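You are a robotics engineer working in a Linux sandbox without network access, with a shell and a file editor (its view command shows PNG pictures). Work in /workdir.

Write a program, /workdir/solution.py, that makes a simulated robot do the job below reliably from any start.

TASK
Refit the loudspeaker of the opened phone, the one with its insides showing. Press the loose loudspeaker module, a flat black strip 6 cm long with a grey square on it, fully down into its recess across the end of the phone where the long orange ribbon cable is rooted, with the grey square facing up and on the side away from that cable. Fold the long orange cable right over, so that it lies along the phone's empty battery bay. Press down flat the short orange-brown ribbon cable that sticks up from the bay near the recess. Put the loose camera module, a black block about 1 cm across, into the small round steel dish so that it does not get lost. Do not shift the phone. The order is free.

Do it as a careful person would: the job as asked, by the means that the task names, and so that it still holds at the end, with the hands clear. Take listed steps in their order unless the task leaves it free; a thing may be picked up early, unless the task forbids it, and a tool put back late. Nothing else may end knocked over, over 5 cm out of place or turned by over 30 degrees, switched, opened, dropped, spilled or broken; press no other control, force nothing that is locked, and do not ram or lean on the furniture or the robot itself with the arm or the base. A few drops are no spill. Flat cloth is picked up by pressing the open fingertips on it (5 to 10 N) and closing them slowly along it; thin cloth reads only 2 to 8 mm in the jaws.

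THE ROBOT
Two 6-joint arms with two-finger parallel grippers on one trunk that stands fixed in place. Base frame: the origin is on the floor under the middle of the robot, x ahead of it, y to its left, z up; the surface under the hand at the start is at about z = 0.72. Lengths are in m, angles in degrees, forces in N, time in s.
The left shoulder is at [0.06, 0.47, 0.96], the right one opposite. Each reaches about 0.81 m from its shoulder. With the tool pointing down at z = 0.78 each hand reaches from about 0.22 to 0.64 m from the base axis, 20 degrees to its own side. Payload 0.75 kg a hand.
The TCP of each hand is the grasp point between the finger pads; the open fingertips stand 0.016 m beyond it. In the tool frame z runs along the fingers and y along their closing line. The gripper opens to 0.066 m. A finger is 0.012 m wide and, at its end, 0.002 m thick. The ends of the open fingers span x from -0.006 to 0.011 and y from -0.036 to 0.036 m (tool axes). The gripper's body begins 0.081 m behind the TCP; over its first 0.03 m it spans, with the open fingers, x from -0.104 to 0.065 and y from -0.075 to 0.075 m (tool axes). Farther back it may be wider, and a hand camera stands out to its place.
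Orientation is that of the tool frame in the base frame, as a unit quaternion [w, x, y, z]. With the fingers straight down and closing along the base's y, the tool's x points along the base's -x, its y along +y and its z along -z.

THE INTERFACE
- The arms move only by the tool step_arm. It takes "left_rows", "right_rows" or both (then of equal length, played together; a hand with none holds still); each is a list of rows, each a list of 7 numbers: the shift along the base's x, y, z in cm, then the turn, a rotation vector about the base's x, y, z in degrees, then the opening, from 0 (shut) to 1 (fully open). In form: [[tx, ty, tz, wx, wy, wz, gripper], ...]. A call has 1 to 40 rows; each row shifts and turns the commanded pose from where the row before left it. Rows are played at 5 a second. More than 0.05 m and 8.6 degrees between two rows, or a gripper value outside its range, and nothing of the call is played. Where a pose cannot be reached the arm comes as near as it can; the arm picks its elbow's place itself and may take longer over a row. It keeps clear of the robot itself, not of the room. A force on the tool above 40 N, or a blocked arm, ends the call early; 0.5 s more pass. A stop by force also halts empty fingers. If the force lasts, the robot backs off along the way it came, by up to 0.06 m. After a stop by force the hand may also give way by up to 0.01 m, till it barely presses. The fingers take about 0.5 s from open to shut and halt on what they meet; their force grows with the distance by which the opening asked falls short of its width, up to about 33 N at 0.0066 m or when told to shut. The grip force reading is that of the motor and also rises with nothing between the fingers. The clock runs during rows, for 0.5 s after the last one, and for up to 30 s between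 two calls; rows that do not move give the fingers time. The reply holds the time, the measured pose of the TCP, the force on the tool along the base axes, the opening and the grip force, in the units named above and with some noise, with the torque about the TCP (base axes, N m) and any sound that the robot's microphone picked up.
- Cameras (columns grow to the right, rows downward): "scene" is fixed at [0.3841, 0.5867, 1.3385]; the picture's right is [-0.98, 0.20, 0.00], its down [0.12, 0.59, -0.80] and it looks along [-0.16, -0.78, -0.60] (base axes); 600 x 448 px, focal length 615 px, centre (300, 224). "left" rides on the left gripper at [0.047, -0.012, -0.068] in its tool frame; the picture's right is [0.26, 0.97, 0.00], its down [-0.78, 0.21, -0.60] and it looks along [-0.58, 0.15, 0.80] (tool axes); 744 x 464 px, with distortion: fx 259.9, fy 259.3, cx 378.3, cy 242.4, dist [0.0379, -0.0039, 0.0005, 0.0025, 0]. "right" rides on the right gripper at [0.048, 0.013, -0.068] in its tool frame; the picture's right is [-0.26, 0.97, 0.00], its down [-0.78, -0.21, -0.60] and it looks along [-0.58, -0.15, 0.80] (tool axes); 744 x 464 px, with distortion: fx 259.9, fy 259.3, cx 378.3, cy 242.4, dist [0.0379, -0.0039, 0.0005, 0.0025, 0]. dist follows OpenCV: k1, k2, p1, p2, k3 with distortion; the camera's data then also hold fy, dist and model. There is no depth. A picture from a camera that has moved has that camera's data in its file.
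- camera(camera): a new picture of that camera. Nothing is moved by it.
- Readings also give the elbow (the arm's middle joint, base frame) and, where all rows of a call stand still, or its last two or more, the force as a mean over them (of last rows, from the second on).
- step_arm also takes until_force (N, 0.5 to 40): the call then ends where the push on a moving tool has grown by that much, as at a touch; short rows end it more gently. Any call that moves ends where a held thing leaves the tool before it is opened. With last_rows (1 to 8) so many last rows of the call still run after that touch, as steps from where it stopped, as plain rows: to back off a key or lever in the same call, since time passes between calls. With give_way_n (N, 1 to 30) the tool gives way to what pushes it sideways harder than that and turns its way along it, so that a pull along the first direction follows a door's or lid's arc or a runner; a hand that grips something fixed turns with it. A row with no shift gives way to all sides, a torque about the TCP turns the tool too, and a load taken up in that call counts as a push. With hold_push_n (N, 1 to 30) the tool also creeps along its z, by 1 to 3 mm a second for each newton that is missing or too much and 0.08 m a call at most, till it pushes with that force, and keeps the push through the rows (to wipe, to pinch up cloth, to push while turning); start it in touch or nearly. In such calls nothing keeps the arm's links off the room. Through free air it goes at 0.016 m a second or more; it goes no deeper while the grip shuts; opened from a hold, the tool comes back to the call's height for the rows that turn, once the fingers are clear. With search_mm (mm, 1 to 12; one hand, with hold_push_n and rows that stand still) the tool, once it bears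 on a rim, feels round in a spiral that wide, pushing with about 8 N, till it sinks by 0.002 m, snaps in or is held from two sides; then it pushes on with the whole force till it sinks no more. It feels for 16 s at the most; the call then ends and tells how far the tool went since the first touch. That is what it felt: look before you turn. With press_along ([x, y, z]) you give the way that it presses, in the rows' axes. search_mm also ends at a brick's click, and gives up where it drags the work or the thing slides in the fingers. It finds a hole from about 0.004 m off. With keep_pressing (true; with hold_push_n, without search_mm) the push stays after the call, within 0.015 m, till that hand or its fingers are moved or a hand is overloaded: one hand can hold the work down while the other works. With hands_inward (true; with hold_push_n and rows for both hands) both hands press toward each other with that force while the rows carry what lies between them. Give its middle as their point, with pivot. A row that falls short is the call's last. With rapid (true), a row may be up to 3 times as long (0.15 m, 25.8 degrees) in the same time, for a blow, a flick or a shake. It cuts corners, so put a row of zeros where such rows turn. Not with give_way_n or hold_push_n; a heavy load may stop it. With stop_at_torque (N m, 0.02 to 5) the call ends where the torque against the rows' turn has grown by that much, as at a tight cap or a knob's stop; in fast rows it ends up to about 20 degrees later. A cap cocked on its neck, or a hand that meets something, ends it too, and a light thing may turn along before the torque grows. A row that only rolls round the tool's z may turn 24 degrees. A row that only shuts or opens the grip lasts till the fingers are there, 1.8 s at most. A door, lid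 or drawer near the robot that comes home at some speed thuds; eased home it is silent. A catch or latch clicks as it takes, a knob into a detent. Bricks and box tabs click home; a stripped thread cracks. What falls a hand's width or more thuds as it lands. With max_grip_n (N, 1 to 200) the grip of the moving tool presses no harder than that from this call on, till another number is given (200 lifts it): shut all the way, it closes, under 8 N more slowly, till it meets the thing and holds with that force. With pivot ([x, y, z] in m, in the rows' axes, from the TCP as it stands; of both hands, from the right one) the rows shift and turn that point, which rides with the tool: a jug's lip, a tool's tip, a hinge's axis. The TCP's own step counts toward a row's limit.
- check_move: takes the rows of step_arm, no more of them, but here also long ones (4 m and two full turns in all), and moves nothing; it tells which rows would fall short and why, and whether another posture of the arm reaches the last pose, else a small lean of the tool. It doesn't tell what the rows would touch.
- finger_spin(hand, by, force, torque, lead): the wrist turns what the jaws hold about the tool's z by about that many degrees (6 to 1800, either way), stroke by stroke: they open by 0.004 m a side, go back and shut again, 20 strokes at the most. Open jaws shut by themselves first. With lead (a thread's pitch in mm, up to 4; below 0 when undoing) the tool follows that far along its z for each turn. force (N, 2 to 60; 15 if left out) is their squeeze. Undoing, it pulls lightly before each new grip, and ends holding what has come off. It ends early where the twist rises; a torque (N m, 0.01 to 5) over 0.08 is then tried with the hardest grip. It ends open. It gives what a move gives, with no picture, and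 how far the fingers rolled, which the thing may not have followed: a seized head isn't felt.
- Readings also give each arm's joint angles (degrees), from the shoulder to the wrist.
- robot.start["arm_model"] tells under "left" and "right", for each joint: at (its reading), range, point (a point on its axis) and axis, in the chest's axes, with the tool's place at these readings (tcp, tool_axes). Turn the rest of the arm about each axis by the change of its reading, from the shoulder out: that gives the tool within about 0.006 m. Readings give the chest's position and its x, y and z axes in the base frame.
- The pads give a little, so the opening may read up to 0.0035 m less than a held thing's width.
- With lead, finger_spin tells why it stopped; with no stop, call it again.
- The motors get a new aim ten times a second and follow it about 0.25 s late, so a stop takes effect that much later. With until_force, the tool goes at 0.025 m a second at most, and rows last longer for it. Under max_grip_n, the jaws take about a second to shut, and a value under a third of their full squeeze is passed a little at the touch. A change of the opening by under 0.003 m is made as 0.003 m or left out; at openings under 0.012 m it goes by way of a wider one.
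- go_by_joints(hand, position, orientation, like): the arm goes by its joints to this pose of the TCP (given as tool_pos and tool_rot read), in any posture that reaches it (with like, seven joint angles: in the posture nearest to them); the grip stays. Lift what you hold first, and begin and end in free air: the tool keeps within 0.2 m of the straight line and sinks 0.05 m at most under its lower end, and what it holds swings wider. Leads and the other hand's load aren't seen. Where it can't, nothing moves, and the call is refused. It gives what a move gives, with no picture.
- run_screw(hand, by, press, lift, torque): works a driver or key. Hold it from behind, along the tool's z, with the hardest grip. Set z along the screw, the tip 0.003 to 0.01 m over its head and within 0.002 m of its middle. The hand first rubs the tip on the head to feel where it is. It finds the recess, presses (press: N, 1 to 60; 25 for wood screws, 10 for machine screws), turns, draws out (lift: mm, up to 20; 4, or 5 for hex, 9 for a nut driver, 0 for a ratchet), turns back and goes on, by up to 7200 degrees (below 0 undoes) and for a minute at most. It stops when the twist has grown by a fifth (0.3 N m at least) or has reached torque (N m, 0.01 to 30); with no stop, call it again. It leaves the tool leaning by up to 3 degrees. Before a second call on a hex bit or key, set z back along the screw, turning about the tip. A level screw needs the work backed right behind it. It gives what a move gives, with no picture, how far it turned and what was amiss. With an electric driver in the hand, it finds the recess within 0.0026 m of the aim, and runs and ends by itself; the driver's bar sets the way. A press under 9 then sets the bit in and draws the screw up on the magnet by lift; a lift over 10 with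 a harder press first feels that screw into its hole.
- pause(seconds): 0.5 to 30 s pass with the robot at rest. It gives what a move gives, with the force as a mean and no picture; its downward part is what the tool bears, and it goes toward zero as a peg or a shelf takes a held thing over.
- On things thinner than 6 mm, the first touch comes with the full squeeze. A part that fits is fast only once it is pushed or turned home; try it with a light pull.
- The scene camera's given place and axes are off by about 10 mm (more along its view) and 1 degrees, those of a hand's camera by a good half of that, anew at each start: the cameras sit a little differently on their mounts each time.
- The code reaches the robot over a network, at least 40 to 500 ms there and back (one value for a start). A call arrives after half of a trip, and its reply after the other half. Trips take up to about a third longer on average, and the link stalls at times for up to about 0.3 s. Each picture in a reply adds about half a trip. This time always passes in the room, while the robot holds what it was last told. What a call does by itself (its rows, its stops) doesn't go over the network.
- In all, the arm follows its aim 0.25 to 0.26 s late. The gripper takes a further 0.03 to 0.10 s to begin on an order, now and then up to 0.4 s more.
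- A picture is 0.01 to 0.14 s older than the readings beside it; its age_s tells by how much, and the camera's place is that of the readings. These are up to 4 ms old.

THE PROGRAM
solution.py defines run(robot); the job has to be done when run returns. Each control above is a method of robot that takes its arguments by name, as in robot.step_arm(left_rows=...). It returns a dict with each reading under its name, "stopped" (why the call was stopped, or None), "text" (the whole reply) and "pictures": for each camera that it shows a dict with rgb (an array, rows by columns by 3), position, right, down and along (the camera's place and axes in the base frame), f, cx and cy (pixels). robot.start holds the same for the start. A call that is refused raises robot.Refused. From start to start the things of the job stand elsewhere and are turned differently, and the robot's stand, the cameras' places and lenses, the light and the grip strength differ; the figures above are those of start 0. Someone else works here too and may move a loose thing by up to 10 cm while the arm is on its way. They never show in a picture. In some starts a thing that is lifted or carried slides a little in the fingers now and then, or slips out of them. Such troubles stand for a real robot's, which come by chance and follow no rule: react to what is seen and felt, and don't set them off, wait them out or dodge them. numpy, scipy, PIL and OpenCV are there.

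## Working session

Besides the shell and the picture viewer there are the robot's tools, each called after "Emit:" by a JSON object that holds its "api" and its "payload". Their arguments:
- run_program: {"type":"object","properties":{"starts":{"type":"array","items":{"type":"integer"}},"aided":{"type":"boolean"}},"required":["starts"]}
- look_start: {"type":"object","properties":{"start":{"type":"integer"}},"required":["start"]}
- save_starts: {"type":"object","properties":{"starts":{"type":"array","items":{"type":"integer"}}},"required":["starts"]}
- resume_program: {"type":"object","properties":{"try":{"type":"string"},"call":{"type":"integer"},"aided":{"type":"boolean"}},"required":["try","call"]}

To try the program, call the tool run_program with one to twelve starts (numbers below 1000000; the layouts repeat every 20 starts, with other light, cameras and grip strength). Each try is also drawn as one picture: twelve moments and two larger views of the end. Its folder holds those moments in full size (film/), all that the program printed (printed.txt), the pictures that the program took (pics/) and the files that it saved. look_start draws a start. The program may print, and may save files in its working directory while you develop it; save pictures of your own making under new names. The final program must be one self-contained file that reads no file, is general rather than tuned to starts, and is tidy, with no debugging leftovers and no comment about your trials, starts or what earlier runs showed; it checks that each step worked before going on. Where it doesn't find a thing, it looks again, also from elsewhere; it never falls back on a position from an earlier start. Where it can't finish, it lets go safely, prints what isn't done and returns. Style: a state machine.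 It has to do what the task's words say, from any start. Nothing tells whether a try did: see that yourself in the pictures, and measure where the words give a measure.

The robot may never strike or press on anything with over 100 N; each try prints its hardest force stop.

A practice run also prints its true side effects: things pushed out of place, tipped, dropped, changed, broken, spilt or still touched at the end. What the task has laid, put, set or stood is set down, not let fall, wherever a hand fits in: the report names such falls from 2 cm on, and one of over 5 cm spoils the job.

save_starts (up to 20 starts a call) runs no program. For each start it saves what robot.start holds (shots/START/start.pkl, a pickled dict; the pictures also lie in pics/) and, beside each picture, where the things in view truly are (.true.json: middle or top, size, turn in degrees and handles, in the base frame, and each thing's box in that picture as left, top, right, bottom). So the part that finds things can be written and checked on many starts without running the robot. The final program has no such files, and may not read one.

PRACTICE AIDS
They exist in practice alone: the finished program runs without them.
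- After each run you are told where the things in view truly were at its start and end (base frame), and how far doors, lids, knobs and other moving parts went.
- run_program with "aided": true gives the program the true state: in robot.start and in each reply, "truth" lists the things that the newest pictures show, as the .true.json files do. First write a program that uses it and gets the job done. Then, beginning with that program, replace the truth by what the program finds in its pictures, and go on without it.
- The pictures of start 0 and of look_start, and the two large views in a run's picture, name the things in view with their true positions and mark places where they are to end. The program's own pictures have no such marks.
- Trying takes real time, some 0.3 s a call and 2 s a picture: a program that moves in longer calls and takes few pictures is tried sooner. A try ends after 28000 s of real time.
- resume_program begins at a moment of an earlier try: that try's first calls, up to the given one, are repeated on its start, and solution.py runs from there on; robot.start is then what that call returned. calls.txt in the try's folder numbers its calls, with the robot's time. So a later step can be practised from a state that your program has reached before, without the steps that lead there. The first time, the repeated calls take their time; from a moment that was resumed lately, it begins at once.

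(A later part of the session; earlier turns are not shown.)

```bash
cd /workdir && cat src/40_bench.py
```

```text
# ---------------------------------------------------------------- the bench

CLEAR = TABLE + 0.125       # fingertips at this height pass over a standing cable
CARRY = TABLE + 0.025       # things are carried just over the dish's rim
GRIP_FORCE = 20             # newtons
BENCH, BENCH_SPAN = (0.44, 0, TABLE), (0.24, 0.34)
OVER_PHONE = (0, 0.055, 0.03)   # in the phone's frame
LEANS = np.radians(np.arange(-40, 31, 5))
# Fingertips' place (y toward the hand's own side), heading (toward the other side) and lean, in degrees.
SURVEY = [((0.38, 0.10, 0.91), -170, 0), ((0.40, 0.10, 0.89), -90, 10), ((0.42, 0.10, 0.89), 10, 25),
          ((0.50, 0.02, 0.88), 25, 35), ((0.38, -0.02, 0.87), 20, 25), ((0.38, 0.08, 0.86), -25, 0)]
LOOKOUTS = [((0.33, 0.12, 0.93), 0, 20), ((0.46, 0.14, 0.93), -20, 20), ((0.44, 0.02, 0.90), 20, 30)]

Option = collections.namedtuple("Option", "cost poses")


def awkward(lean):
    """Cost of a lean: a little toward the camera's side gives the best view."""
    return abs(lean - 0.1) + max(-lean, 0)


def hover(tip, height=CLEAR):
    """The pose drawn back along the fingers to this height."""
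    return tip @ Pose(t=Z * min((height - tip.t[2]) / tip.R[2, 2], 0))


def raised(tip, height=CARRY):
    """The pose straight above or below, at this height."""
    return tip.moved(Z * (height - tip.t[2]))


def level(pose):
    """The same place and heading, flat on the table."""
    return Pose.flat(*pose.t[:2], pose.yaw)


def apart(first, second):
    return np.linalg.norm((first.t - second.t)[:2])


class Bench:
    """Both arms at the bench, and what they know of the things on it."""

    def __init__(self, robot):
        self.arms = [Arm(robot, "left"), Arm(robot, "right")]
        self.arm = None         # the working arm; the other rests at the side
        self.places = {}        # where each thing was last seen
        self.views = []         # pictures of the bench as it is now
        self.view = None        # the last picture in which a thing was spotted
        self.source = None      # the fingertips' pose where the held thing was gripped
        self.held = None        # that thing's pose in the fingertip frame

    # -- getting about

    def choose(self, options, arms=None, spare=SPARE):
        """The arm and poses of the cheapest option that one arm reaches without unwinding its wrist, or None."""
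        reaches = functools.cache(lambda arm, pose: None if arm.reaches(hover(pose), spare) is None else arm.reaches(pose, spare))
        for _, poses in sorted(options, key=lambda option: option.cost):
            stretch = {arm: max(np.linalg.norm(pose.t - arm.shoulder) for pose in poses) - 0.05 * (arm is self.arm)
                       for arm in arms or self.arms}
            for arm in sorted(stretch, key=stretch.get):
                joints = list(itertools.takewhile(lambda q: q is not None, (reaches(arm, pose) for pose in poses)))
                if len(joints) == len(poses) and np.ptp(np.array(joints)[:, 5]) < 1.2 * np.pi:
                    return arm, poses
        return None

    def insist(self, options, arms=None):
        """As `choose`, but if need be close to the joints' limits."""
        options = list(options)
        plan = self.choose(options, arms) or self.choose(options, arms, SPARE / 5)
        if plan is None:
            raise Failed("the place is out of reach")
        return plan

    def rise(self):
        """Draw the working hand straight up, then back to a clear height."""
        tip = self.arm.tip
        if tip.t[2] < CLEAR - 0.01:
            lifted = raised(tip, max(CARRY, tip.t[2]))
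            self.arm.follow([lifted, hover(lifted)], 0.012)

    def use(self, arm):
        """Make this arm the working one, or neither; the other goes out of the way."""
        if self.arm not in (arm, None):
            self.rise()
            self.arm.follow([self.arm.ready, self.arm.rest], 0.04)
        before, self.arm = self.arm, arm
        if arm not in (before, None):
            arm.follow([arm.ready], 0.04)

    def come_over(self, arm, tip, opening=FULL_OPENING):
        self.use(arm)
        self.rise()
        arm.grip = opening
        arm.follow([hover(tip)], 0.03)

    # -- looking

    def tour(self, arm, stations, shift=(0, 0, 0)):
        views = []
        for point, heading, lean in stations:
            point = np.add(point, shift) * (1, arm.sign, 1)
            self.come_over(arm, stance(point, -arm.sign * np.radians(heading), np.radians(lean)))
            views.append(arm.photograph())
        return views

    def find(self, shape):
        """Where the thing was last seen; if that is not known, look for it from above with either hand."""
        views = []
        for arm in sorted(self.arms, key=lambda arm: arm is not self.arm):
            if self.places.get(shape) is None:
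                self.views = views = views + self.tour(arm, LOOKOUTS)
                self.places[shape] = shape.locate(views, BENCH, BENCH_SPAN)
        if self.places[shape] is None:
            raise Failed(f"the {shape.name} is not to be seen")
        return self.places[shape]

    def spot(self, shape):
        """Look at a thing from where the hand is, and note its place."""
        self.view = view = self.arm.photograph()
        was = self.places[shape]
        pose, visible, agreeing = shape.fit(view, level(was), shape.lying)
        if visible < 0.3 or agreeing < 0.75:
            pose = shape.locate([view], level(was).t, (0.14, 0.14))
        elif shape is MODULE:   # so small that a fit may hold on to part of it
            pose = shape.locate([view], pose.t, (0.006, 0.006)) or pose
        self.places[shape] = pose
        if pose is None:
            raise Moved(f"the {shape.name} is not where it was")
        if apart(pose, was) > 0.01:
            self.views = [view]

    def confirm(self, shape, pose):
        """Look at a thing again; gives `pose`, which was planned for its last place, put right for its true one."""
        was = level(self.places[shape])
        self.spot(shape)
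        now = level(self.places[shape])
        turned = 0 if shape is DISH else wrapped(now.yaw - was.yaw, np.pi / 2)
        righted = Pose.flat(*now.t[:2], was.yaw + turned) @ was.inv() @ pose
        if apart(now, was) > 0.01 or (abs(turned) > 0.2 and shape is not MODULE) or self.arm.reaches(righted, SPARE / 4) is None:
            raise Moved(f"the {shape.name} has been moved")
        return righted

    def cluttered(self, points):
        """The share of these points of the table that no view shows bare."""
        bare = [sample(view.wood * view.clear, view.project(points)) > 0.5 for view in self.views]
        return 1 - np.any(bare, 0).mean(-1)

    # -- loose things

    def grips(self, shape, quarters=range(4)):
        """Ways to grip a thing that lies on the table, as (cost, fingertip pose); odd quarters close along its length."""
        place, ways = level(self.find(shape)), []
        for quarter in quarters:
            frame = place @ Pose(turn(Z * quarter * np.pi / 2))
            gap = self.opening_for(shape, frame) / 2
            footprints = frame @ [(x * MM, side * (gap + y * MM), 0) for x in (-6, 0, 6) for y in (0, 3) for side in (-1, 1)]
            cost = 4 * self.cluttered(footprints) + 0.5 * (quarter % 2)
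            ways += [(cost + awkward(lean), stance(frame.t, frame.yaw, lean)) for lean in LEANS]
        return ways

    def opening_for(self, shape, tip):
        return min(np.ptp(shape.tops @ self.places[shape].R.T @ tip.R[:, 1]) + 0.011, FULL_OPENING)

    def pick(self, shape, arm, grasp):
        """Grip a thing that lies on the table, and lift it a little."""
        self.come_over(arm, grasp, self.opening_for(shape, grasp))
        grasp = self.confirm(shape, grasp)
        arm.go(hover(grasp, TABLE + 0.03), 0.015, 2 * MM)
        grasp = self.confirm(shape, grasp)
        arm.go(grasp.moved(Z * 7 * MM), 0.008, 0.7 * MM)
        if arm.touch_down(grasp) > 2 * MM:
            raise Failed(f"the fingers met something beside the {shape.name}")
        self.source, self.held = grasp, grasp.inv() @ level(self.places.pop(shape))
        arm.set_opening(0, max_grip_n=GRIP_FORCE)
        if arm.holding:
            arm.follow([raised(arm.tip)], 6 * MM)
        if not arm.holding:
            raise Failed(f"the {shape.name} is not in the fingers")

    def release(self):
        self.source = None
        self.arm.set_opening(min(self.arm.opening + 0.01, FULL_OPENING))
        self.rise()

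    def set_down(self, tip):
        """Carry the held thing over to where the fingertips have this pose, and let go of it there."""
        self.arm.follow([raised(self.arm.tip, max(CARRY, self.arm.tip.t[2])), raised(tip)], 0.012)
        self.arm.go(tip.moved(Z * 8 * MM), 6 * MM, 2 * MM)
        self.arm.follow([tip.moved(Z * 1.5 * MM)], 4 * MM)
        self.release()

    def bring_closer(self, shape, goal):
        """Move a thing that no grip takes straight to its goal to a bare spot as near to that goal as can be."""
        self.places[shape] = None
        place, grips = level(self.find(shape)), self.grips(shape)
        radius = np.hypot(*shape.tops[:, :2].T).max() + 0.012
        room = np.array([(x, y, 0) for x in np.linspace(-1, 1, 11) for y in np.linspace(-1, 1, 11) if np.hypot(x, y) <= 1])
        spots = Grid(Pose(t=BENCH), 0.12, 0.22, 0.02).points().reshape(-1, 3)
        spots = spots[self.cluttered(spots[:, None] + radius * room) < 0.02]
        moves = [Pose.flat(*spot[:2], goal.yaw if shape is SPEAKER else place.yaw) for spot in spots]
        arm, (grasp, drop) = self.insist(Option(cost + 10 * apart(move, goal), [grasp, move @ place.inv() @ grasp])
                                         for cost, grasp in grips for move in moves)
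        self.pick(shape, arm, grasp)
        self.set_down(drop)

    # -- the phone

    def look_at_phone(self, points=(), quarters=(0, 2)):
        """Look at the phone from above; gives the poses that take the same hand's fingertips through these points of it.

        In quarters 0 and 2 the fingers close along the phone's length.
        """
        phone = level(self.find(PHONE))
        marks = phone @ np.array([OVER_PHONE, *points[::max(len(points) // 3, 1)], *points[-1:]])
        arm, poses = self.insist(Option(awkward(lean), [stance(mark, phone.yaw + quarter * np.pi / 2, lean) for mark in marks])
                                 for quarter in quarters for lean in LEANS)
        self.come_over(arm, poses[0])
        over = self.confirm(PHONE, poses[0])
        return [over.moved(level(self.places[PHONE]).R @ np.subtract(point, OVER_PHONE)) for point in points]

    def look_from(self, point):
        """A view with the fingers pointing at this point of the phone's frame."""
        phone = level(self.places[PHONE])
        arm, (pose,) = self.insist(Option(awkward(lean), [stance(phone @ point, phone.yaw + half * np.pi, lean)])
                                   for half in (0, 1) for lean in LEANS)
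        self.come_over(arm, pose)
        return arm.photograph()

    def track_phone(self, view):
        """Note the phone's place exactly, from a view close to its recess."""
        was = level(self.places[PHONE])
        pose, _, agreeing = max((PHONE_CLOSE.fit(view, was @ Pose(t=Y * shift * MM), NEAR) for shift in (0, -2.5, 2.5)),
                                key=lambda fit: fit[2])
        if agreeing < 0.55:
            raise Failed("the phone is not clear in the picture")
        self.places[PHONE] = pose

    def stroke(self, points, opening):
        """Sweep the fingertips through these points of the phone's frame; shut ones end with a touch."""
        poses = self.look_at_phone(points)
        arm = self.arm
        self.come_over(arm, poses[0], opening)
        arm.go(poses[0].moved(Z * 0.02), 0.015, 2 * MM)
        arm.go(poses[0], 0.01, 1.5 * MM)
        arm.follow(poses[1:-1], 5 * MM)
        if not opening:
            arm.touch_down(poses[-1])
            arm.lift_off()
        self.rise()
```

```bash
cd /workdir && cat src/50_job.py; cat devrun.py; cat sm.py; cat solution.py
```

```text
# ---------------------------------------------------------------- the job

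SEAT = np.array([-0.3, -1.8, 2.2]) * MM     # the middle of the recess's floor, in the phone's frame
SPEAKER_SIZE = np.array([59.6, 21, 3]) * MM
RELEASE = 7 * MM            # the loudspeaker is let go this far over that floor, with the fingers just clear of the phone's rim
LEVEL = np.radians(2.5)      # it lies level when it is seen to tilt by less
PRESS_FORCE = 28            # newtons
FLAT = np.radians(14)       # a cable that is seen lower than this lies flat
UPRIGHT = np.radians(80)    # the shut fingers can lay down a cable that is lower than this
CABLE_LOOKOUTS = np.array([(60, 30, 30), (30, -25, 30), (30, 115, 30)]) * MM    # in the phone's frame
MOST_ATTEMPTS = 8           # for each part of the job
MOST_STEPS = 250


class Job(Bench):
    """The state machine. Each state is a method that takes one step and returns the next state.

    Each part of the job has a state that checks it by eye. That state either passes or leads to the states
    that do the work, and these lead back to it. The job ends when all checks pass in a row.
    """

    def __init__(self, robot):
        super().__init__(robot)
        self.troubles = (Failed, robot.Refused, np.linalg.LinAlgError, cv2.error)
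        self.parts = {self.survey: "surveying the bench",
                      self.check_long_cable: "folding the long cable over",
                      self.check_short_cable: "pressing the short cable flat",
                      self.check_module: "putting the camera module into the dish",
                      self.check_speaker: "pressing the loudspeaker into its recess"}
        self.part, self.done, self.attempts = None, set(), collections.Counter()
        self.attempts_before_round = 0
        self.angle = 0.0         # of the cable that was last looked at
        self.lie = Pose()       # of the loudspeaker, in its seat's frame
        self.pressed = False

    def run(self):
        state = self.next_part
        for _ in range(MOST_STEPS):
            try:
                state = state()
            except self.troubles as trouble:
                print(f"{state.__name__}: {trouble}")
                state = self.next_part if isinstance(trouble, Moved) and not self.arm.holding else self.recover
            if state is None:
                break
        left = [name for part, name in self.parts.items() if part not in self.done]
        print("Not done: " + "; ".join(left) if left else "All done.")

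    # -- from part to part

    def next_part(self):
        for part in self.parts:
            if part in self.done:
                continue
            if self.attempts[part] < MOST_ATTEMPTS:
                self.part = part
                self.attempts[part] += 1
                return part
            if part in (self.survey, self.check_long_cable):    # nothing else is safe while that cable stands in the way
                return self.finish
        if sum(self.attempts.values()) == self.attempts_before_round:
            return self.finish
        self.attempts_before_round = sum(self.attempts.values())
        self.done &= {self.survey}
        return self.next_part

    def passed(self):
        self.attempts[self.part] -= 1
        self.done.add(self.part)
        return self.next_part

    def recover(self):
        """Set down what is held where it came from, and start afresh from the resting place."""
        arm, source, self.source = self.arm, self.source, None
        if arm:
            arm.set_opening(arm.grip)
            if arm.holding and source:
                self.set_down(source)
            elif arm.holding:
                self.release()
            self.use(None)
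            arm.park()
        return self.next_part

    def finish(self):
        self.use(None)

    def survey(self):
        """Look over the bench with both hands, calibrate them on these views, and find the things."""
        self.use(None)
        for arm in self.arms:
            arm.park()
        shift = np.array([0.002, 0.004, 0.004]) * (self.attempts[self.part] - 1)
        self.views = [view for arm in self.arms for view in self.tour(arm, SURVEY, shift)]
        calibrate(self.arms, self.views)
        self.places = {shape: shape.locate(self.views, BENCH, BENCH_SPAN) for shape in (PHONE, SPEAKER, MODULE, DISH)}
        return self.passed()

    # -- cables

    def cable_is_flat(self, cable):
        self.look_at_phone()
        views = [self.view]
        for point in CABLE_LOOKOUTS:
            views.append(self.look_from(point))
            self.angle, score = cable.angle(views, self.places[PHONE])
            if score > 0.35:
                return self.angle < FLAT
        raise Failed(f"the {cable.name} is not clear in the pictures")

    def lay_down(self, cable, aside=0):
        """Follow the cable's arc down with the shut fingers, from well behind it and this far beside its middle."""
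        distance = 0.8 * cable.length
        angles = np.r_[np.arange(self.angle + 0.5, 6 * MM / distance, -5 * MM / distance), 4 * MM / distance, 0]
        self.stroke([cable.point(distance, angle) + X * aside for angle in angles], 0)

    def check_long_cable(self):
        if self.cable_is_flat(LONG_CABLE):
            return self.passed()
        return self.lay_long_cable if self.angle < UPRIGHT else self.raise_long_cable

    def raise_long_cable(self):
        """Straddle the overhanging cable and push its end past upright with the inner face of one finger."""
        points = []
        for angle in np.radians(np.arange(150, 55, -8)):
            below_end = 18 * MM * np.clip((angle - 1.2) / 0.4, 0, 1)
            distance = LONG_CABLE.length - 18 * MM + below_end
            points.append(LONG_CABLE.point(distance, angle) - Z * below_end * 0.8 + Y * FULL_OPENING / 2)
        self.stroke(points, FULL_OPENING)
        return self.next_part

    def lay_long_cable(self):
        self.lay_down(LONG_CABLE)
        return self.next_part

    def check_short_cable(self):
        return self.passed() if self.cable_is_flat(SHORT_CABLE) else self.lay_short_cable

    def lay_short_cable(self):
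        self.lay_down(SHORT_CABLE, 4 * MM)     # clear of the bay's wall
        return self.next_part

    # -- camera module

    def in_dish(self):
        """The fingertips' poses on the dish's floor, each with its lean and a cost."""
        centre = level(self.find(DISH)).t + Z * DISH_FLOOR
        return [(awkward(lean), stance(centre, heading, lean))
                for heading in np.radians(np.arange(0, 360, 30)) for lean in LEANS]

    def module_in_dish(self):
        """Look into the dish, and if need be once more from another side."""
        options = self.in_dish()
        for _ in range(2):
            arm, (floor,) = self.insist(Option(cost, [pose]) for cost, pose in options)
            self.come_over(arm, floor)
            arm.follow([hover(self.confirm(DISH, floor), TABLE + 0.05)], 0.015)
            self.confirm(DISH, floor)
            if dark_spot_in_dish(self.view, level(self.places[DISH])) > (5 * MM) ** 2:
                return True
            options = [(cost + 2 * (pose.R[:, 0] @ floor.R[:, 0]), pose) for cost, pose in options]
        return False

    def check_module(self):
        if self.places.get(MODULE) is None and self.module_in_dish():
            return self.passed()
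        if apart(self.find(MODULE), self.find(DISH)) < 0.036:
            self.places[MODULE] = None
            raise Failed("it is not clear whether the camera module is in the dish")
        return self.pick_module

    def drop_options(self, grips):
        """Ways from these grips to the dish; the module should stay about level."""
        for (cost, grasp), (_, drop) in itertools.product(grips, self.in_dish()):
            tilt = abs(drop.R[2, 0] - grasp.R[2, 0])
            if tilt < 0.5:
                yield Option(cost + tilt + 0.05 * abs(wrapped(drop.yaw - grasp.yaw)), [grasp, drop])

    def pick_module(self):
        plan = self.choose(self.drop_options(self.grips(MODULE)))
        if plan is None:
            self.bring_closer(MODULE, self.places[DISH])
            return self.next_part
        self.pick(MODULE, plan[0], plan[1][0])
        return self.drop_module

    def drop_module(self):
        for _ in range(3):
            was = self.places[DISH]
            arm, (_, drop) = self.insist(self.drop_options([(0, self.source)]), [self.arm])
            arm.follow([raised(drop, CARRY + 5 * MM)], 0.012)
            self.spot(DISH)
            if apart(self.places[DISH], was) < 0.01:
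                self.set_down(drop.moved(level(self.places[DISH]).t - level(was).t))
                return self.next_part
        raise Failed("the dish keeps moving")

    # -- loudspeaker

    def seat(self, height=0):
        """The loudspeaker's pose at this height over its place in the phone."""
        phone = self.places[PHONE]
        return Pose.flat(*(phone @ SEAT)[:2], phone.yaw, phone.t[2] + SEAT[2] + height)

    def recess_is_covered(self):
        """The loudspeaker hides the brass screw posts, and its grey square shows at the end away from the long cable."""
        self.look_at_phone()
        view, phone = self.view, self.places[PHONE]
        around = np.array([(x, y, 0) for x in (-1, 0, 1) for y in (-1, 0, 1)]) * 0.7 * MM
        brass = sample(view.tan, view.project(phone @ (SCREW_POSTS[:, None] + around))).max(1)
        return np.median(brass) < 0.15 and SQUARE.fit(view, self.seat(), LYING, 4 * MM)[2] > 0.6

    def check_speaker(self):
        if self.places.get(SPEAKER) is None and self.recess_is_covered():
            return self.inspect_speaker
        self.pressed = False
        return self.pick_speaker

    def inspect_speaker(self):
        """Tell by a close look at its grey square whether it lies level in the recess or has caught on an edge."""
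        above, = self.look_at_phone([SEAT + Z * 0.02], (1, 3))
        self.arm.go(above, 0.015, 3 * MM)
        view = self.arm.photograph()
        self.track_phone(view)
        pose, _, agreeing = SQUARE.fit(view, self.seat(), TILTED, 4 * MM)
        if agreeing < 0.7:
            raise Failed("the loudspeaker is not clear in the picture")
        self.lie = self.seat().inv() @ pose
        if np.hypot(*self.lie.R[2, :2]) > LEVEL or self.lie.t[2] > 3 * MM:
            self.pressed = False
            return self.push_speaker
        return self.passed() if self.pressed else self.press_speaker

    def pick_speaker(self):
        """Take it by its ends, so that the fingers hide neither it nor the recess."""
        self.find(PHONE)
        place = level(self.find(SPEAKER))
        plan = self.choose(Option(cost, [grasp, self.seat(RELEASE) @ place.inv() @ grasp])
                           for cost, grasp in self.grips(SPEAKER, (1, 3)))
        if plan is None:
            self.bring_closer(SPEAKER, self.places[PHONE])
            return self.next_part
        self.pick(SPEAKER, plan[0], plan[1][0])
        return self.insert_speaker

    def insert_speaker(self):
        """Measure how it sits in the fingers, then steer it over the recess by eye and let go."""
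        arm, view = self.arm, self.arm.photograph()
        pose, _, agreeing = SPEAKER.fit(view, arm.tip @ self.held, HELD)
        if agreeing < 0.75:
            raise Failed("the loudspeaker sits askew in the fingers")
        held, square = arm.tip.inv() @ pose, arm.tip.inv() @ SQUARE.fit(view, pose, SLID)[0]
        arm.go(raised(self.seat(), CARRY) @ held.inv(), 0.012, 3 * MM)
        for _ in range(10):
            view = arm.photograph()
            self.track_phone(view)
            pose, _, agreeing = SQUARE.fit(view, arm.tip @ square, SLID, 3 * MM)
            if agreeing < 0.6:
                raise Failed("the loudspeaker has turned in the fingers")
            if np.linalg.norm(pose.t - (arm.tip @ square).t) > 0.5 * MM:
                held, square = arm.tip.inv() @ pose @ square.inv() @ held, arm.tip.inv() @ pose
            miss = (arm.tip @ held).step_to(self.seat(RELEASE))
            if np.hypot(*miss[:2]) < 0.5 * MM and abs(miss[2]) < 1.6 * MM and abs(miss[5]) < 0.012:
                self.release()
                return self.next_part
            arm.go(self.seat(RELEASE) @ held.inv(), 5 * MM, 0.3 * MM)
        raise Failed("the loudspeaker does not line up with the recess")

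    def push_speaker(self):
        """Push its highest side inward by closing one finger against it; the other finger stays in free air."""
        side = max((X, -X, Y, -Y), key=lambda side: (self.lie @ (side * SPEAKER_SIZE / 2))[2])
        along = X * np.clip(600 * MM * self.lie.yaw * side[1], -18 * MM, 18 * MM)
        edge = self.lie @ ((side + Z) * SPEAKER_SIZE / 2 + along)
        home = side * SPEAKER_SIZE / 2 + along + Z * edge[2]
        travel = max((edge - home) @ side, 0) + 2 * MM
        middle = SEAT + home + side * (travel - FULL_OPENING / 2)
        tip, = self.look_at_phone([middle], (1, 3) if side[0] else (0, 2))
        arm = self.arm
        self.come_over(arm, tip)
        arm.go(tip.moved(Z * 8 * MM), 0.015, 1 * MM)
        was = level(self.places[PHONE])
        self.track_phone(arm.photograph())
        arm.go(self.places[PHONE] @ was.inv() @ tip, 4 * MM, 0.4 * MM, 0.5 * MM)
        arm.set_opening(FULL_OPENING - 2 * travel)
        arm.set_opening(FULL_OPENING)
        self.rise()
        return self.next_part

    def press_speaker(self):
        """Press on its middle with the shut fingers."""
        top, = self.look_at_phone([SEAT + Z * SPEAKER_SIZE], range(4))
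        arm = self.arm
        self.come_over(arm, top, 0)
        arm.go(top.moved(Z * 9 * MM), 0.015, 1 * MM)
        arm.touch_down(top)
        arm.press(PRESS_FORCE)
        proud = arm.tip.t[2] - top.t[2]
        arm.lift_off()
        self.rise()
        if abs(proud) > 2.2 * MM:
            raise Failed(f"the loudspeaker's top is {proud / MM:.1f} mm from where it should be")
        self.pressed = True
        return self.next_part


def run(robot):
    Job(robot).run()
"""dev only: runs core with logging; optional replay of a recorded prefix"""
import sys,time,pickle,traceback,functools
import numpy as np, core
from core import *
from dev import Rec
r1=lambda a:np.round(np.asarray(a)*1000,1)
def wrap(cls,name,after):
    f=getattr(cls,name)
    @functools.wraps(f)
    def g(s,*a,**k):
        r=f(s,*a,**k); after(s,r,*a,**k); return r
    setattr(cls,name,g)
def instrument(R):
    P=lambda *a: print(f'[{len(R.log)}]',*a)
    for n in [n for n,f in vars(Job).items() if callable(f) and n.startswith(('check_','pick_','lay_l','lay_s','raise_','drop_module','insert_','press_','recover','survey','finish','inspect_','push'))]:
        def mk(n,f):
            @functools.wraps(f)
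            def g(s,*a):
                P('==',n,'t=%.0f'%(s.arm or s.arms[0]).reply['time_s']); return f(s,*a)
            return g
        setattr(Job,n,mk(n,getattr(Job,n)))
    wrap(Bench,'spot',lambda s,r,sh:P('  spot',sh.name,r1(s.places[sh].t),np.degrees(s.places[sh].yaw).round(1)))
    wrap(Bench,'track_phone',lambda s,r,v:P('  phone',r1(s.places[PHONE].t),np.degrees(s.places[PHONE].yaw).round(1)))
    wrap(Bench,'choose',lambda s,r,*a,**k:P('  plan',r and (r[0].side,[(round(np.degrees(p.yaw)),round(np.degrees(np.arcsin(p.R[2,0])))) for p in r[1][:2]])))
    wrap(Bench,'pick',lambda s,r,sh,arm,g:P('  picked',r1(arm.opening)))
    wrap(Arm,'touch_down',lambda s,r,t:P('  touch',r1(s.tip.t-t.t),s.force))
    wrap(Arm,'press',lambda s,r,f:P('  press',r1(s.tip.t),s.force))
    f=core.dark_spot_in_dish
    def ds(v,d): r=f(v,d); P('  dark spot',round(r*1e6)); return r
    core.dark_spot_in_dish=ds
    wrap(Cable,'angle',lambda s,r,*a:P('  angle',s.name,np.degrees(r[0]).round(),round(r[1],2)))
    def fit(s,r,v,guess,spread,*a):
        if spread is HELD or spread is SLID or s is SQUARE:
            d=guess.inv()@r[0]; P('  fit',s.name,r1(d.t),np.degrees(turn_vector(d.R)).round(1),round(r[1],2),round(r[2],2))
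    wrap(Shape,'fit',fit)
    wrap(Shape,'locate',lambda s,r,v,*a:P('  locate',s.name,len(v),r and (r1(r.t),np.degrees(r.yaw).round())))
    wrap(Job,'recess_is_covered',lambda s,r:P('  covered',r))
    wrap(Job,'inspect_speaker',lambda s,r:P('  LIE',r1(s.lie.t),np.degrees(turn_vector(s.lie.R)).round(1)))
    wrap(Bench,'release',lambda s,r:P('  released'))
class Prefix:
    """replays the first n calls of a recorded run, then goes live"""
    def __init__(s,robot,run,n):
        d=pickle.load(open(f'/workdir/runs/{run}/rec.pkl','rb')); s._r=robot; s.start=d['start']; s.rec=d['log'][:n]; s.n=0; s.Refused=robot.Refused
    def __getattr__(s,name):
        def call(**kw):
            if s.n<len(s.rec):
                assert s.rec[s.n][0]==name,f'replay diverges at {s.n+1}'
                s.n+=1; return s.rec[s.n-1][2]
            return getattr(s._r,name)(**kw)
        return call
def main(robot,prefix=None,body=None):
    R=Rec(Prefix(robot,*prefix) if prefix else robot); instrument(R)
    out=sys.stdout; sys.stdout=open('log.txt','w',buffering=1)
    try: (body or core.run)(R)
    except BaseException: traceback.print_exc(file=sys.stdout); raise
    finally:
        R.save(); sys.stdout.close(); sys.stdout=out
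def resumed(R,run):
    """a Job at the moment of a resumed try, calibrated from the cache (call cache.ld(run) once before)"""
    now=R.start; R.start=pickle.load(open(f'/workdir/runs/{run}/rec.pkl','rb'))['start']
    J=Job(R); cal=pickle.load(open(f'/workdir/cache/{run}.pkl','rb'))
    for a in J.arms:
        Rm,t,o=cal[a.side]; a.mount=Pose(Rm,t); a.offsets=o; a._take(now); a.command=a.joints.copy(); a.grip=a.opening
    J.arm=min(J.arms,key=lambda a:abs(a.tip.t[1])); arm=J.arm
    J.use(None)
    for a in J.arms: a.park()
    J.done={J.survey}
    return J
"""summary of dev runs: sm.py RUNPREFIX"""
import sys,glob,re,pickle
for d in sorted(glob.glob('runs/'+sys.argv[1]+'*'),key=lambda s:int(s.split('start')[1])):
    L=open(d+'/log.txt').read().split('\n'); T={}; first={}
    out=[]
    for l in L:
        if ' truth]' in l:
            for k,v in re.findall(r'(\w+)=(\([^)]*\)|[-\d.]+)',l): T[k]=v; first.setdefault(k,v)
        m=re.match(r'\[(\d+)\] == (\w+)',l)
        if m and not m[2].startswith('check') and m[2] not in('survey','finish'): out.append(m[2].replace('_speaker','S').replace('_module','M').replace('_cable',''))
        elif 'angle' in l: out.append(l.split()[2][0]+':'+'/'.join(l.split()[-2:]).replace('.0/','/'))
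        elif 'dark spot' in l: out.append('dish:'+l.split()[-1])
        elif 'LIE' in l: out.append(re.sub(r'\s+',' ',l.split('LIE')[1]))
        elif l=='All done.': out.append('DONE')
        elif l and l[0] not in '[ ' : out.append('\n    !'+l[:150]+'\n   ')
        elif l.startswith('   [call') and ' truth]' not in l and 'stops so far' not in l and 'stopped in row' not in l: out.append('\n    ?'+l[3:170]+'\n   ')
    print(d[5:],' '.join(out).rstrip()); print('    calls',len(pickle.load(open(d+'/rec.pkl','rb'))['log']))
import sys; sys.path.insert(0,'/workdir')
import devrun
def run(robot): devrun.main(robot)
```

Emit:
{"api": "run_program", "payload": {"starts": [41,42,43,47,50,51], "aided": true}}

```text
start 41: the program ran to its end; ended at 431 s after 212 calls; force stops 0; side effects: none; picture: runs/023_start41/film.png
truly, at the start (base frame, m): old loudspeaker module middle [0.487, 0.05, 0.722], turned -90.0 degrees; phone speaker seat top [0.342, -0.028, 0.722], turned -92.0 degrees; wide orange flat cable middle [0.375, -0.025, 0.742], turned to 60.0 degrees (shut 0.0, open 180.0); short brown flat cable middle [0.321, -0.002, 0.738], turned to 52.0 degrees (shut 0.0, open 100.0); front camera module middle [0.427, 0.03, 0.722], turned -126.0 degrees; steel screw dish middle [0.546, -0.02, 0.728], turned 23.0 degrees; wide cable plug middle [0.389, -0.062, 0.791], turned to -11.0 degrees (shut -25.0, open 1.0); wide cable middle middle [0.382, -0.042, 0.768], turned to -7.1 degrees (shut -25.0, open 1.0); old phone battery middle [0.408, -0.116, 0.722], turned -136.0 degrees; old phone battery pull tab middle [0.436, -0.144, 0.722], turned to -9.0 degrees (shut -9.0, open 180.0); old phone battery lead middle [0.43, -0.065, 0.723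], turned to -0.1 degrees (shut -10.0, open 170.0); fine tweezer leaf middle [0.335, 0.168, 0.724], turned to 8.2 degrees (shut 0.0, open 8.0); fine tweezers middle [0.343, 0.175, 0.724], turned 1.0 degrees; opened phone middle [0.346, 0.033, 0.724], turned -92.0 degrees; precision screwdriver middle [0.389, 0.194, 0.726], turned -37.0 degrees; perforated tweezer leaf middle [0.341, 0.207, 0.726], turned to 1.7 degrees (shut 0.0, open 2.0)
truly, at the end (base frame, m): old loudspeaker module middle [0.343, -0.029, 0.724], turned -92.0 degrees; phone speaker seat top [0.342, -0.028, 0.722], turned -92.0 degrees; wide orange flat cable middle [0.371, 0.001, 0.727], turned to 180.0 degrees (shut 0.0, open 180.0); short brown flat cable middle [0.321, 0.006, 0.723], turned to -0.0 degrees (shut 0.0, open 100.0); front camera module middle [0.544, -0.02, 0.726], turned -62.0 degrees; steel screw dish middle [0.546, -0.02, 0.728], turned 23.0 degrees; old blue toothbrush middle [0.347, 0.304, 0.727], turned -90.0 degrees; small parts cabinet middle [0.545, -0.42, 0.798], turned 90.0 degrees; navy tin lid middle [0.449, 0.283, 0.736], turned -90.0 degrees; amber heat tape roll middle [0.483, 0.308, 0.74], turned -90.0 degrees; ribbed pry tool middle [0.351, 0.235, 0.724], turned 171.0 degrees; solder paste box middle [0.478, 0.263, 0.738], turned -115.0 degrees; stickers box middle [0.523, 0.342, 0.754], turned -45.0 degrees; black pry card middle [0.439, 0.283, 0.72], turned -90.0 degrees; perforated tweezer leaf middle [0.341, 0.207, 0.726], turned to 1.7 degrees (shut 0.0, open 2.0); clear parts tub middle [0.51, 0.298, 0.75], turned -46.0 degrees
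truly, parts that move: wide orange flat cable turns from 0 (shut) to 180 (open) degrees: 60 at the start, 60 to 180 on the way, 180 at the end; short brown flat cable turns from 0 (shut) to 100 (open) degrees: 52 at the start, -0 to 52 on the way, -0 at the end; wide cable plug turns from -25 (shut) to 1 (open) degrees: -11 at the start, -11 to -3.3 on the way, -3.3 at the end; wide cable middle turns from -25 (shut) to 1 (open) degrees: -7.1 at the start, -7.1 to 1 on the way, 1 at the end; old phone battery pull tab turns from -9 (shut) to 180 (open) degrees: -9 at the start, -9 to -9 on the way, -9 at the end; old phone battery lead turns from -10 (shut) to 170 (open) degrees: -0.1 at the start, -0.1 to -0.1 on the way, -0.1 at the end; fine tweezer leaf turns from 0 (shut) to 8 (open) degrees: 8.2 at the start, 8.2 to 8.2 on the way, 8.2 at the end; perforated tweezer leaf turns from 0 (shut) to 2 (open) degrees: 1.7 at the start, 1.7 to 1.7 on the way, 1.7 at the end

start 42: the program ran to its end; ended at 512 s after 226 calls; force stops 0; side effects: none; picture: runs/023_start42/film.png
truly, at the start (base frame, m): old loudspeaker module middle [0.537, 0.1, 0.722], turned -90.0 degrees; phone speaker seat top [0.392, 0.022, 0.722], turned -92.0 degrees; wide orange flat cable middle [0.425, 0.025, 0.742], turned to 60.0 degrees (shut 0.0, open 180.0); short brown flat cable middle [0.371, 0.048, 0.738], turned to 52.0 degrees (shut 0.0, open 100.0); front camera module middle [0.556, 0.137, 0.722], turned 135.0 degrees; steel screw dish middle [0.544, -0.03, 0.728], turned 0.0 degrees; wide cable plug middle [0.439, -0.011, 0.791], turned to -11.0 degrees (shut -25.0, open 1.0); wide cable middle middle [0.432, 0.008, 0.768], turned to -7.1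 degrees (shut -25.0, open 1.0); old phone battery middle [0.458, -0.066, 0.722], turned -136.0 degrees; old phone battery pull tab middle [0.486, -0.094, 0.722], turned to -9.0 degrees (shut -9.0, open 180.0); fine tweezers middle [0.393, 0.225, 0.724], turned 1.0 degrees; fine tweezer leaf middle [0.385, 0.218, 0.724], turned to 8.2 degrees (shut 0.0, open 8.0); perforated tweezer leaf middle [0.391, 0.257, 0.726], turned to 1.7 degrees (shut 0.0, open 2.0); perforated tweezers middle [0.383, 0.262, 0.723], turned 147.0 degrees; old phone battery lead middle [0.48, -0.015, 0.723], turned to -0.1 degrees (shut -10.0, open 170.0); ribbed pry tool middle [0.401, 0.285, 0.724], turned 171.0 degrees
truly, at the end (base frame, m): old loudspeaker module middle [0.393, 0.022, 0.724], turned -93.0 degrees; phone speaker seat top [0.392, 0.022, 0.722], turned -92.0 degrees; wide orange flat cable middle [0.421, 0.051, 0.727], turned to 180.0 degrees (shut 0.0, open 180.0); short brown flat cable middle [0.371, 0.056, 0.723], turned to -0.0 degrees (shut 0.0, open 100.0); front camera module middle [0.544, -0.031, 0.726], turned 120.0 degrees; steel screw dish middle [0.545, -0.031, 0.728], turned 0.0 degrees; old blue toothbrush middle [0.397, 0.354, 0.727], turned -90.0 degrees; ribbed pry tool middle [0.401, 0.285, 0.724], turned 171.0 degrees; perforated tweezer leaf middle [0.391, 0.257, 0.726], turned to 1.7 degrees (shut 0.0, open 2.0); perforated tweezers middle [0.383, 0.262, 0.723], turned 147.0 degrees; fine tweezers middle [0.393, 0.225, 0.724], turned 1.0 degrees; navy tin lid middle [0.499, 0.333, 0.736], turned -90.0 degrees; fine tweezer leaf middle [0.385, 0.218, 0.724], turned to 8.2 degrees (shut 0.0, open 8.0); precision screwdriver middle [0.438, 0.244,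 0.726], turned -37.0 degrees; small parts cabinet middle [0.595, -0.37, 0.798], turned 90.0 degrees; sim eject pin middle [0.467, 0.256, 0.72], turned -90.0 degrees
truly, parts that move: wide orange flat cable turns from 0 (shut) to 180 (open) degrees: 60 at the start, 60 to 180 on the way, 180 at the end; short brown flat cable turns from 0 (shut) to 100 (open) degrees: 52 at the start, -0 to 52 on the way, -0 at the end; wide cable plug turns from -25 (shut) to 1 (open) degrees: -11 at the start, -11 to -1.8 on the way, -3.3 at the end; wide cable middle turns from -25 (shut) to 1 (open) degrees: -7.1 at the start, -7.1 to 1 on the way, 1 at the end; old phone battery pull tab turns from -9 (shut) to 180 (open) degrees: -9 at the start, -9 to -9 on the way, -9 at the end; fine tweezer leaf turns from 0 (shut) to 8 (open) degrees: 8.2 at the start, 8.2 to 8.2 on the way, 8.2 at the end; perforated tweezer leaf turns from 0 (shut) to 2 (open) degrees: 1.7 at the start, 1.7 to 1.7 on the way, 1.7 at the end; old phone battery lead turns from -10 (shut) to 170 (open) degrees: -0.1 at the start, -0.1 to -0.1 on the way, -0.1 at the end

start 43: the program ran to its end; ended at 398 s after 181 calls; force stops 0; side effects: none; picture: runs/023_start43/film.png
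truly, at the start (base frame, m): old loudspeaker module middle [0.487, -0.05, 0.722], turned -90.0 degrees; phone speaker seat top [0.342, -0.128, 0.722], turned -92.0 degrees; wide orange flat cable middle [0.375, -0.125, 0.742], turned to 60.0 degrees (shut 0.0, open 180.0); short brown flat cable middle [0.321, -0.102, 0.738], turned to 52.0 degrees (shut 0.0, open 100.0); front camera module middle [0.532, -0.003, 0.722], turned -30.0 degrees; steel screw dish middle [0.523, -0.245, 0.728], turned -177.0 degrees; wide cable plug middle [0.389, -0.162, 0.791], turned to -11.0 degrees (shut -25.0, open 1.0); wide cable middle middle [0.382, -0.142, 0.768], turned to -7.1 degrees (shut -25.0, open 1.0); old phone battery pull tab middle [0.436, -0.244, 0.722], turned to -9.0 degrees (shut -9.0, open 180.0); old phone battery middle [0.408, -0.216, 0.722], turned -136.0 degrees; old phone battery lead middle [0.43, -0.165, 0.723], turned to -0.1 degrees (shut -10.0, open 170.0); perforated tweezer leaf middle [0.341, 0.107, 0.726], turned to 1.7 degrees (shut 0.0, open 2.0); fine tweezers middle [0.343, 0.075, 0.724], turned 1.0 degrees; fine tweezer leaf middle [0.335, 0.068, 0.724], turned to 8.2 degrees (shut 0.0, open 8.0); precision screwdriver middle [0.389, 0.094, 0.726], turned -37.0 degrees; perforated tweezers middle [0.333, 0.112, 0.723], turned 147.0 degrees
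truly, at the end (base frame, m): old loudspeaker module middle [0.343, -0.128, 0.724], turned -92.0 degrees; phone speaker seat top [0.342, -0.128, 0.722], turned -92.0 degrees; wide orange flat cable middle [0.371, -0.099, 0.727], turned to 180.0 degrees (shut 0.0, open 180.0); short brown flat cable middle [0.321, -0.094, 0.723], turned to -0.0 degrees (shut 0.0, open 100.0); front camera module middle [0.523, -0.243, 0.726], turned -32.0 degrees; steel screw dish middle [0.523, -0.245, 0.728], turned -177.0 degrees; brackets drawer middle [0.549, -0.433, 0.788], slid to 0.0 (shut 0.0, open 0.105); old phone battery pull tab middle [0.436, -0.244, 0.722], turned to -9.0 degrees (shut -9.0, open 180.0); old blue toothbrush middle [0.347, 0.204, 0.727], turned -90.0 degrees; old phone battery middle [0.408, -0.216, 0.722], turned -136.0 degrees; clear parts tub middle [0.51, 0.198, 0.75], turned -46.0 degrees; black pry card middle [0.439, 0.183, 0.72], turned -90.0 degrees; small parts cabinet middle [0.545, -0.52, 0.798], turned 90.0 degrees; old phone battery lead middle [0.43, -0.165, 0.723], turned to -0.1 degrees (shut -10.0, open 170.0); ribbed pry tool middle [0.351, 0.135, 0.724], turned 171.0 degrees; scrap drawer middle [0.549, -0.433, 0.737], slid to 0.0 (shut 0.0, open 0.105)
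truly, parts that move: wide orange flat cable turns from 0 (shut) to 180 (open) degrees: 60 at the start, 60 to 180 on the way, 180 at the end; short brown flat cable turns from 0 (shut) to 100 (open) degrees: 52 at the start, -0 to 52 on the way, -0 at the end; wide cable plug turns from -25 (shut) to 1 (open) degrees: -11 at the start, -11 to -3.3 on the way, -3.3 at the end; wide cable middle turns from -25 (shut) to 1 (open) degrees: -7.1 at the start, -7.1 to 1 on the way, 1 at the end; old phone battery pull tab turns from -9 (shut) to 180 (open) degrees: -9 at the start, -9 to -9 on the way, -9 at the end; old phone battery lead turns from -10 (shut) to 170 (open) degrees: -0.1 at the start, -0.1 to -0.1 on the way, -0.1 at the end; perforated tweezer leaf turns from 0 (shut) to 2 (open) degrees: 1.7 at the start, 1.7 to 1.7 on the way, 1.7 at the end; fine tweezer leaf turns from 0 (shut) to 8 (open) degrees: 8.2 at the start, 8.2 to 8.2 on the way, 8.2 at the end

start 47: the program ran to its end; ended at 576 s after 289 calls; force stops 0; side effects: none; picture: runs/023_start47/film.png
truly, at the start (base frame, m): old loudspeaker module middle [0.487, 0.05, 0.722], turned -90.0 degrees; phone speaker seat top [0.342, -0.028, 0.722], turned -92.0 degrees; wide orange flat cable middle [0.375, -0.025, 0.742], turned to 60.0 degrees (shut 0.0, open 180.0); short brown flat cable middle [0.321, -0.002, 0.738], turned to 52.0 degrees (shut 0.0, open 100.0); front camera module middle [0.415, 0.019, 0.722], turned 119.0 degrees; steel screw dish middle [0.524, -0.124, 0.728], turned 141.0 degrees; wide cable plug middle [0.389, -0.062, 0.791], turned to -11.0 degrees (shut -25.0, open 1.0); wide cable middle middle [0.382, -0.042, 0.768], turned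 to -7.1 degrees (shut -25.0, open 1.0); old phone battery middle [0.408, -0.116, 0.722], turned -136.0 degrees; old phone battery pull tab middle [0.436, -0.144, 0.722], turned to -9.0 degrees (shut -9.0, open 180.0); old phone battery lead middle [0.43, -0.065, 0.723], turned to -0.1 degrees (shut -10.0, open 170.0); precision screwdriver middle [0.389, 0.194, 0.726], turned -37.0 degrees; perforated tweezer leaf middle [0.341, 0.207, 0.726], turned to 1.7 degrees (shut 0.0, open 2.0); ribbed pry tool middle [0.351, 0.235, 0.724], turned 171.0 degrees; fine tweezers middle [0.343, 0.175, 0.724], turned 1.0 degrees; perforated tweezers middle [0.333, 0.212, 0.723], turned 147.0 degrees
truly, at the end (base frame, m): old loudspeaker module middle [0.34, -0.028, 0.724], turned -93.0 degrees; phone speaker seat top [0.339, -0.028, 0.722], turned -93.0 degrees; wide orange flat cable middle [0.369, 0.001, 0.727], turned to 180.0 degrees (shut 0.0, open 180.0); short brown flat cable middle [0.319, 0.007, 0.723], turned to -0.0 degrees (shut 0.0, open 100.0); front camera module middle [0.525, -0.124, 0.726], turned 119.0 degrees; steel screw dish middle [0.524, -0.124, 0.728], turned 141.0 degrees; old blue toothbrush middle [0.347, 0.304, 0.727], turned -90.0 degrees; navy tin lid middle [0.449, 0.283, 0.736], turned -90.0 degrees; small parts cabinet middle [0.545, -0.42, 0.798], turned 90.0 degrees; amber heat tape roll middle [0.483, 0.308, 0.74], turned -90.0 degrees; ribbed pry tool middle [0.351, 0.235, 0.724], turned 171.0 degrees; solder paste box middle [0.478, 0.263, 0.738], turned -115.0 degrees; black pry card middle [0.439, 0.283, 0.72], turned -90.0 degrees; stickers box middle [0.523, 0.342, 0.754], turned -45.0 degrees; perforated tweezer leaf middle [0.341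, 0.207, 0.726], turned to 1.7 degrees (shut 0.0, open 2.0); clear parts tub middle [0.51, 0.298, 0.75], turned -46.0 degrees
truly, parts that move: wide orange flat cable turns from 0 (shut) to 180 (open) degrees: 60 at the start, 60 to 180 on the way, 180 at the end; short brown flat cable turns from 0 (shut) to 100 (open) degrees: 52 at the start, -0 to 52 on the way, -0 at the end; wide cable plug turns from -25 (shut) to 1 (open) degrees: -11 at the start, -11 to -3.3 on the way, -3.3 at the end; wide cable middle turns from -25 (shut) to 1 (open) degrees: -7.1 at the start, -7.1 to 1 on the way, 1 at the end; old phone battery pull tab turns from -9 (shut) to 180 (open) degrees: -9 at the start, -9 to -9 on the way, -9 at the end; old phone battery lead turns from -10 (shut) to 170 (open) degrees: -0.1 at the start, -0.1 to -0.1 on the way, -0.1 at the end; perforated tweezer leaf turns from 0 (shut) to 2 (open) degrees: 1.7 at the start, 1.7 to 1.7 on the way, 1.7 at the end; screen cleaner spray trigger turns from 0 (shut) to 20 (open) degrees: -0 at the start, -0 to -0 on the way, -0 at the end

start 50: the program ran to its end; ended at 516 s after 244 calls; force stops 0; side effects: none; picture: runs/023_start50/film.png
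truly, at the start (base frame, m): old loudspeaker module middle [0.487, 0.0, 0.722], turned -90.0 degrees; phone speaker seat top [0.342, -0.078, 0.722], turned -92.0 degrees; wide orange flat cable middle [0.375, -0.075, 0.742], turned to 60.0 degrees (shut 0.0, open 180.0); short brown flat cable middle [0.321, -0.052, 0.738], turned to 52.0 degrees (shut 0.0, open 100.0); front camera module middle [0.463, 0.077, 0.722], turned -9.0 degrees; steel screw dish middle [0.527, -0.136, 0.728], turned -83.0 degrees; wide cable plug middle [0.389, -0.112, 0.791], turned to -11.0 degrees (shut -25.0, open 1.0); wide cable middle middle [0.382, -0.092, 0.768], turned to -7.1 degrees (shut -25.0, open 1.0); old phone battery middle [0.408, -0.166, 0.722], turned -136.0 degrees; old phone battery pull tab middle [0.436, -0.194, 0.722], turned to -9.0 degrees (shut -9.0, open 180.0); old phone battery lead middle [0.43, -0.115, 0.723], turned to -0.1 degrees (shut -10.0, open 170.0); perforated tweezer leaf middle [0.341, 0.157, 0.726], turned to 1.7 degrees (shut 0.0, open 2.0); fine tweezers middle [0.343, 0.125, 0.724], turned 1.0 degrees; fine tweezer leaf middle [0.335, 0.118, 0.724], turned to 8.2 degrees (shut 0.0, open 8.0); perforated tweezers middle [0.333, 0.162, 0.723], turned 147.0 degrees; precision screwdriver middle [0.389, 0.144, 0.726], turned -37.0 degrees
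truly, at the end (base frame, m): old loudspeaker module middle [0.342, -0.079, 0.724], turned -92.0 degrees; phone speaker seat top [0.342, -0.078, 0.722], turned -92.0 degrees; wide orange flat cable middle [0.371, -0.049, 0.727], turned to 180.0 degrees (shut 0.0, open 180.0); short brown flat cable middle [0.321, -0.044, 0.723], turned to -0.0 degrees (shut 0.0, open 100.0); front camera module middle [0.526, -0.137, 0.726], turned -1.0 degrees; steel screw dish middle [0.527, -0.136, 0.728], turned -83.0 degrees; ports drawer middle [0.549, -0.383, 0.839], slid to 0.0 (shut 0.0, open 0.105); cameras drawer middle [0.549, -0.47, 0.839], slid to 0.0 (shut 0.0, open 0.105); brackets drawer middle [0.549, -0.383, 0.788], slid to 0.0 (shut 0.0, open 0.105); old blue toothbrush middle [0.347, 0.254, 0.727], turned -90.0 degrees; small parts cabinet middle [0.545, -0.47, 0.798], turned 90.0 degrees; trays drawer middle [0.549, -0.47, 0.788], slid to 0.0 (shut 0.0, open 0.105); old phone battery pull tab middle [0.436, -0.194, 0.722], turned to -9.0 degrees (shut -9.0, open 180.0); clear parts tub middle [0.51, 0.248, 0.75], turned -46.0 degrees; ribbed pry tool middle [0.351, 0.185, 0.724], turned 171.0 degrees; old phone battery middle [0.408, -0.166, 0.722], turned -136.0 degrees
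truly, parts that move: wide orange flat cable turns from 0 (shut) to 180 (open) degrees: 60 at the start, 60 to 180 on the way, 180 at the end; short brown flat cable turns from 0 (shut) to 100 (open) degrees: 52 at the start, -0 to 52 on the way, -0 at the end; wide cable plug turns from -25 (shut) to 1 (open) degrees: -11 at the start, -11 to -3.3 on the way, -3.3 at the end; wide cable middle turns from -25 (shut) to 1 (open) degrees: -7.1 at the start, -7.1 to 1 on the way, 1 at the end; old phone battery pull tab turns from -9 (shut) to 180 (open) degrees: -9 at the start, -9 to -9 on the way, -9 at the end; old phone battery lead turns from -10 (shut) to 170 (open) degrees: -0.1 at the start, -0.1 to -0.1 on the way, -0.1 at the end; perforated tweezer leaf turns from 0 (shut) to 2 (open) degrees: 1.7 at the start, 1.7 to 1.7 on the way, 1.7 at the end; fine tweezer leaf turns from 0 (shut) to 8 (open) degrees: 8.2 at the start, 8.2 to 8.2 on the way, 8.2 at the end

start 51: the program ran to its end; ended at 431 s after 193 calls; force stops 0; side effects: none; picture: runs/023_start51/film.png
truly, at the start (base frame, m): old loudspeaker module middle [0.487, 0.0, 0.722], turned -90.0 degrees; phone speaker seat top [0.342, -0.078, 0.722], turned -92.0 degrees; wide orange flat cable middle [0.375, -0.075, 0.742], turned to 60.0 degrees (shut 0.0, open 180.0); short brown flat cable middle [0.321, -0.052, 0.738], turned to 52.0 degrees (shut 0.0, open 100.0); front camera module middle [0.473, 0.073, 0.722], turned 47.0 degrees; steel screw dish middle [0.589, -0.099, 0.728], turned 161.0 degrees; wide cable plug middle [0.389, -0.111, 0.791], turned to -11.0 degrees (shut -25.0, open 1.0); ports drawer middle [0.549, -0.383, 0.839], slid to 0.0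 (shut 0.0, open 0.105); wide cable middle middle [0.382, -0.092, 0.768], turned to -7.1 degrees (shut -25.0, open 1.0); old phone battery pull tab middle [0.436, -0.194, 0.722], turned to -9.0 degrees (shut -9.0, open 180.0); fine tweezer leaf middle [0.335, 0.118, 0.724], turned to 8.2 degrees (shut 0.0, open 8.0); fine tweezers middle [0.343, 0.125, 0.724], turned 1.0 degrees; old phone battery middle [0.408, -0.166, 0.722], turned -136.0 degrees; perforated tweezer leaf middle [0.341, 0.157, 0.726], turned to 1.7 degrees (shut 0.0, open 2.0); precision screwdriver middle [0.388, 0.144, 0.726], turned -37.0 degrees; perforated tweezers middle [0.333, 0.162, 0.723], turned 147.0 degrees
truly, at the end (base frame, m): old loudspeaker module middle [0.343, -0.078, 0.724], turned -92.0 degrees; phone speaker seat top [0.342, -0.078, 0.722], turned -92.0 degrees; wide orange flat cable middle [0.371, -0.049, 0.727], turned to 180.0 degrees (shut 0.0, open 180.0); short brown flat cable middle [0.321, -0.044, 0.723], turned to -0.0 degrees (shut 0.0, open 100.0); front camera module middle [0.588, -0.101, 0.726], turned 59.0 degrees; steel screw dish middle [0.589, -0.099, 0.728], turned 161.0 degrees; ports drawer middle [0.549, -0.383, 0.839], slid to 0.0 (shut 0.0, open 0.105); brackets drawer middle [0.549, -0.383, 0.788], slid to 0.0 (shut 0.0, open 0.105); old blue toothbrush middle [0.347, 0.254, 0.727], turned -90.0 degrees; small parts cabinet middle [0.545, -0.47, 0.798], turned 90.0 degrees; black pry card middle [0.439, 0.233, 0.72], turned -90.0 degrees; clear parts tub middle [0.51, 0.248, 0.75], turned -46.0 degrees; ribbed pry tool middle [0.351, 0.185, 0.724], turned 171.0 degrees; old phone battery pull tab middle [0.436, -0.194, 0.722], turned to -9.0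 degrees (shut -9.0, open 180.0); blue flux box middle [0.511, 0.194, 0.75], turned -46.0 degrees; old phone battery middle [0.408, -0.166, 0.722], turned -136.0 degrees
truly, parts that move: wide orange flat cable turns from 0 (shut) to 180 (open) degrees: 60 at the start, 60 to 180 on the way, 180 at the end; short brown flat cable turns from 0 (shut) to 100 (open) degrees: 52 at the start, -0 to 52 on the way, -0 at the end; wide cable plug turns from -25 (shut) to 1 (open) degrees: -11 at the start, -11 to -3.3 on the way, -3.3 at the end; ports drawer slides from 0 (shut) to 105 (open) mm: 0 at the start, 0 to 0 on the way, 0 at the end; wide cable middle turns from -25 (shut) to 1 (open) degrees: -7.1 at the start, -7.1 to 1 on the way, 1 at the end; old phone battery pull tab turns from -9 (shut) to 180 (open) degrees: -9 at the start, -9 to -9 on the way, -9 at the end; fine tweezer leaf turns from 0 (shut) to 8 (open) degrees: 8.2 at the start, 8.2 to 8.2 on the way, 8.2 at the end; perforated tweezer leaf turns from 0 (shut) to 2 (open) degrees: 1.7 at the start, 1.7 to 1.7 on the way, 1.7 at the end
```

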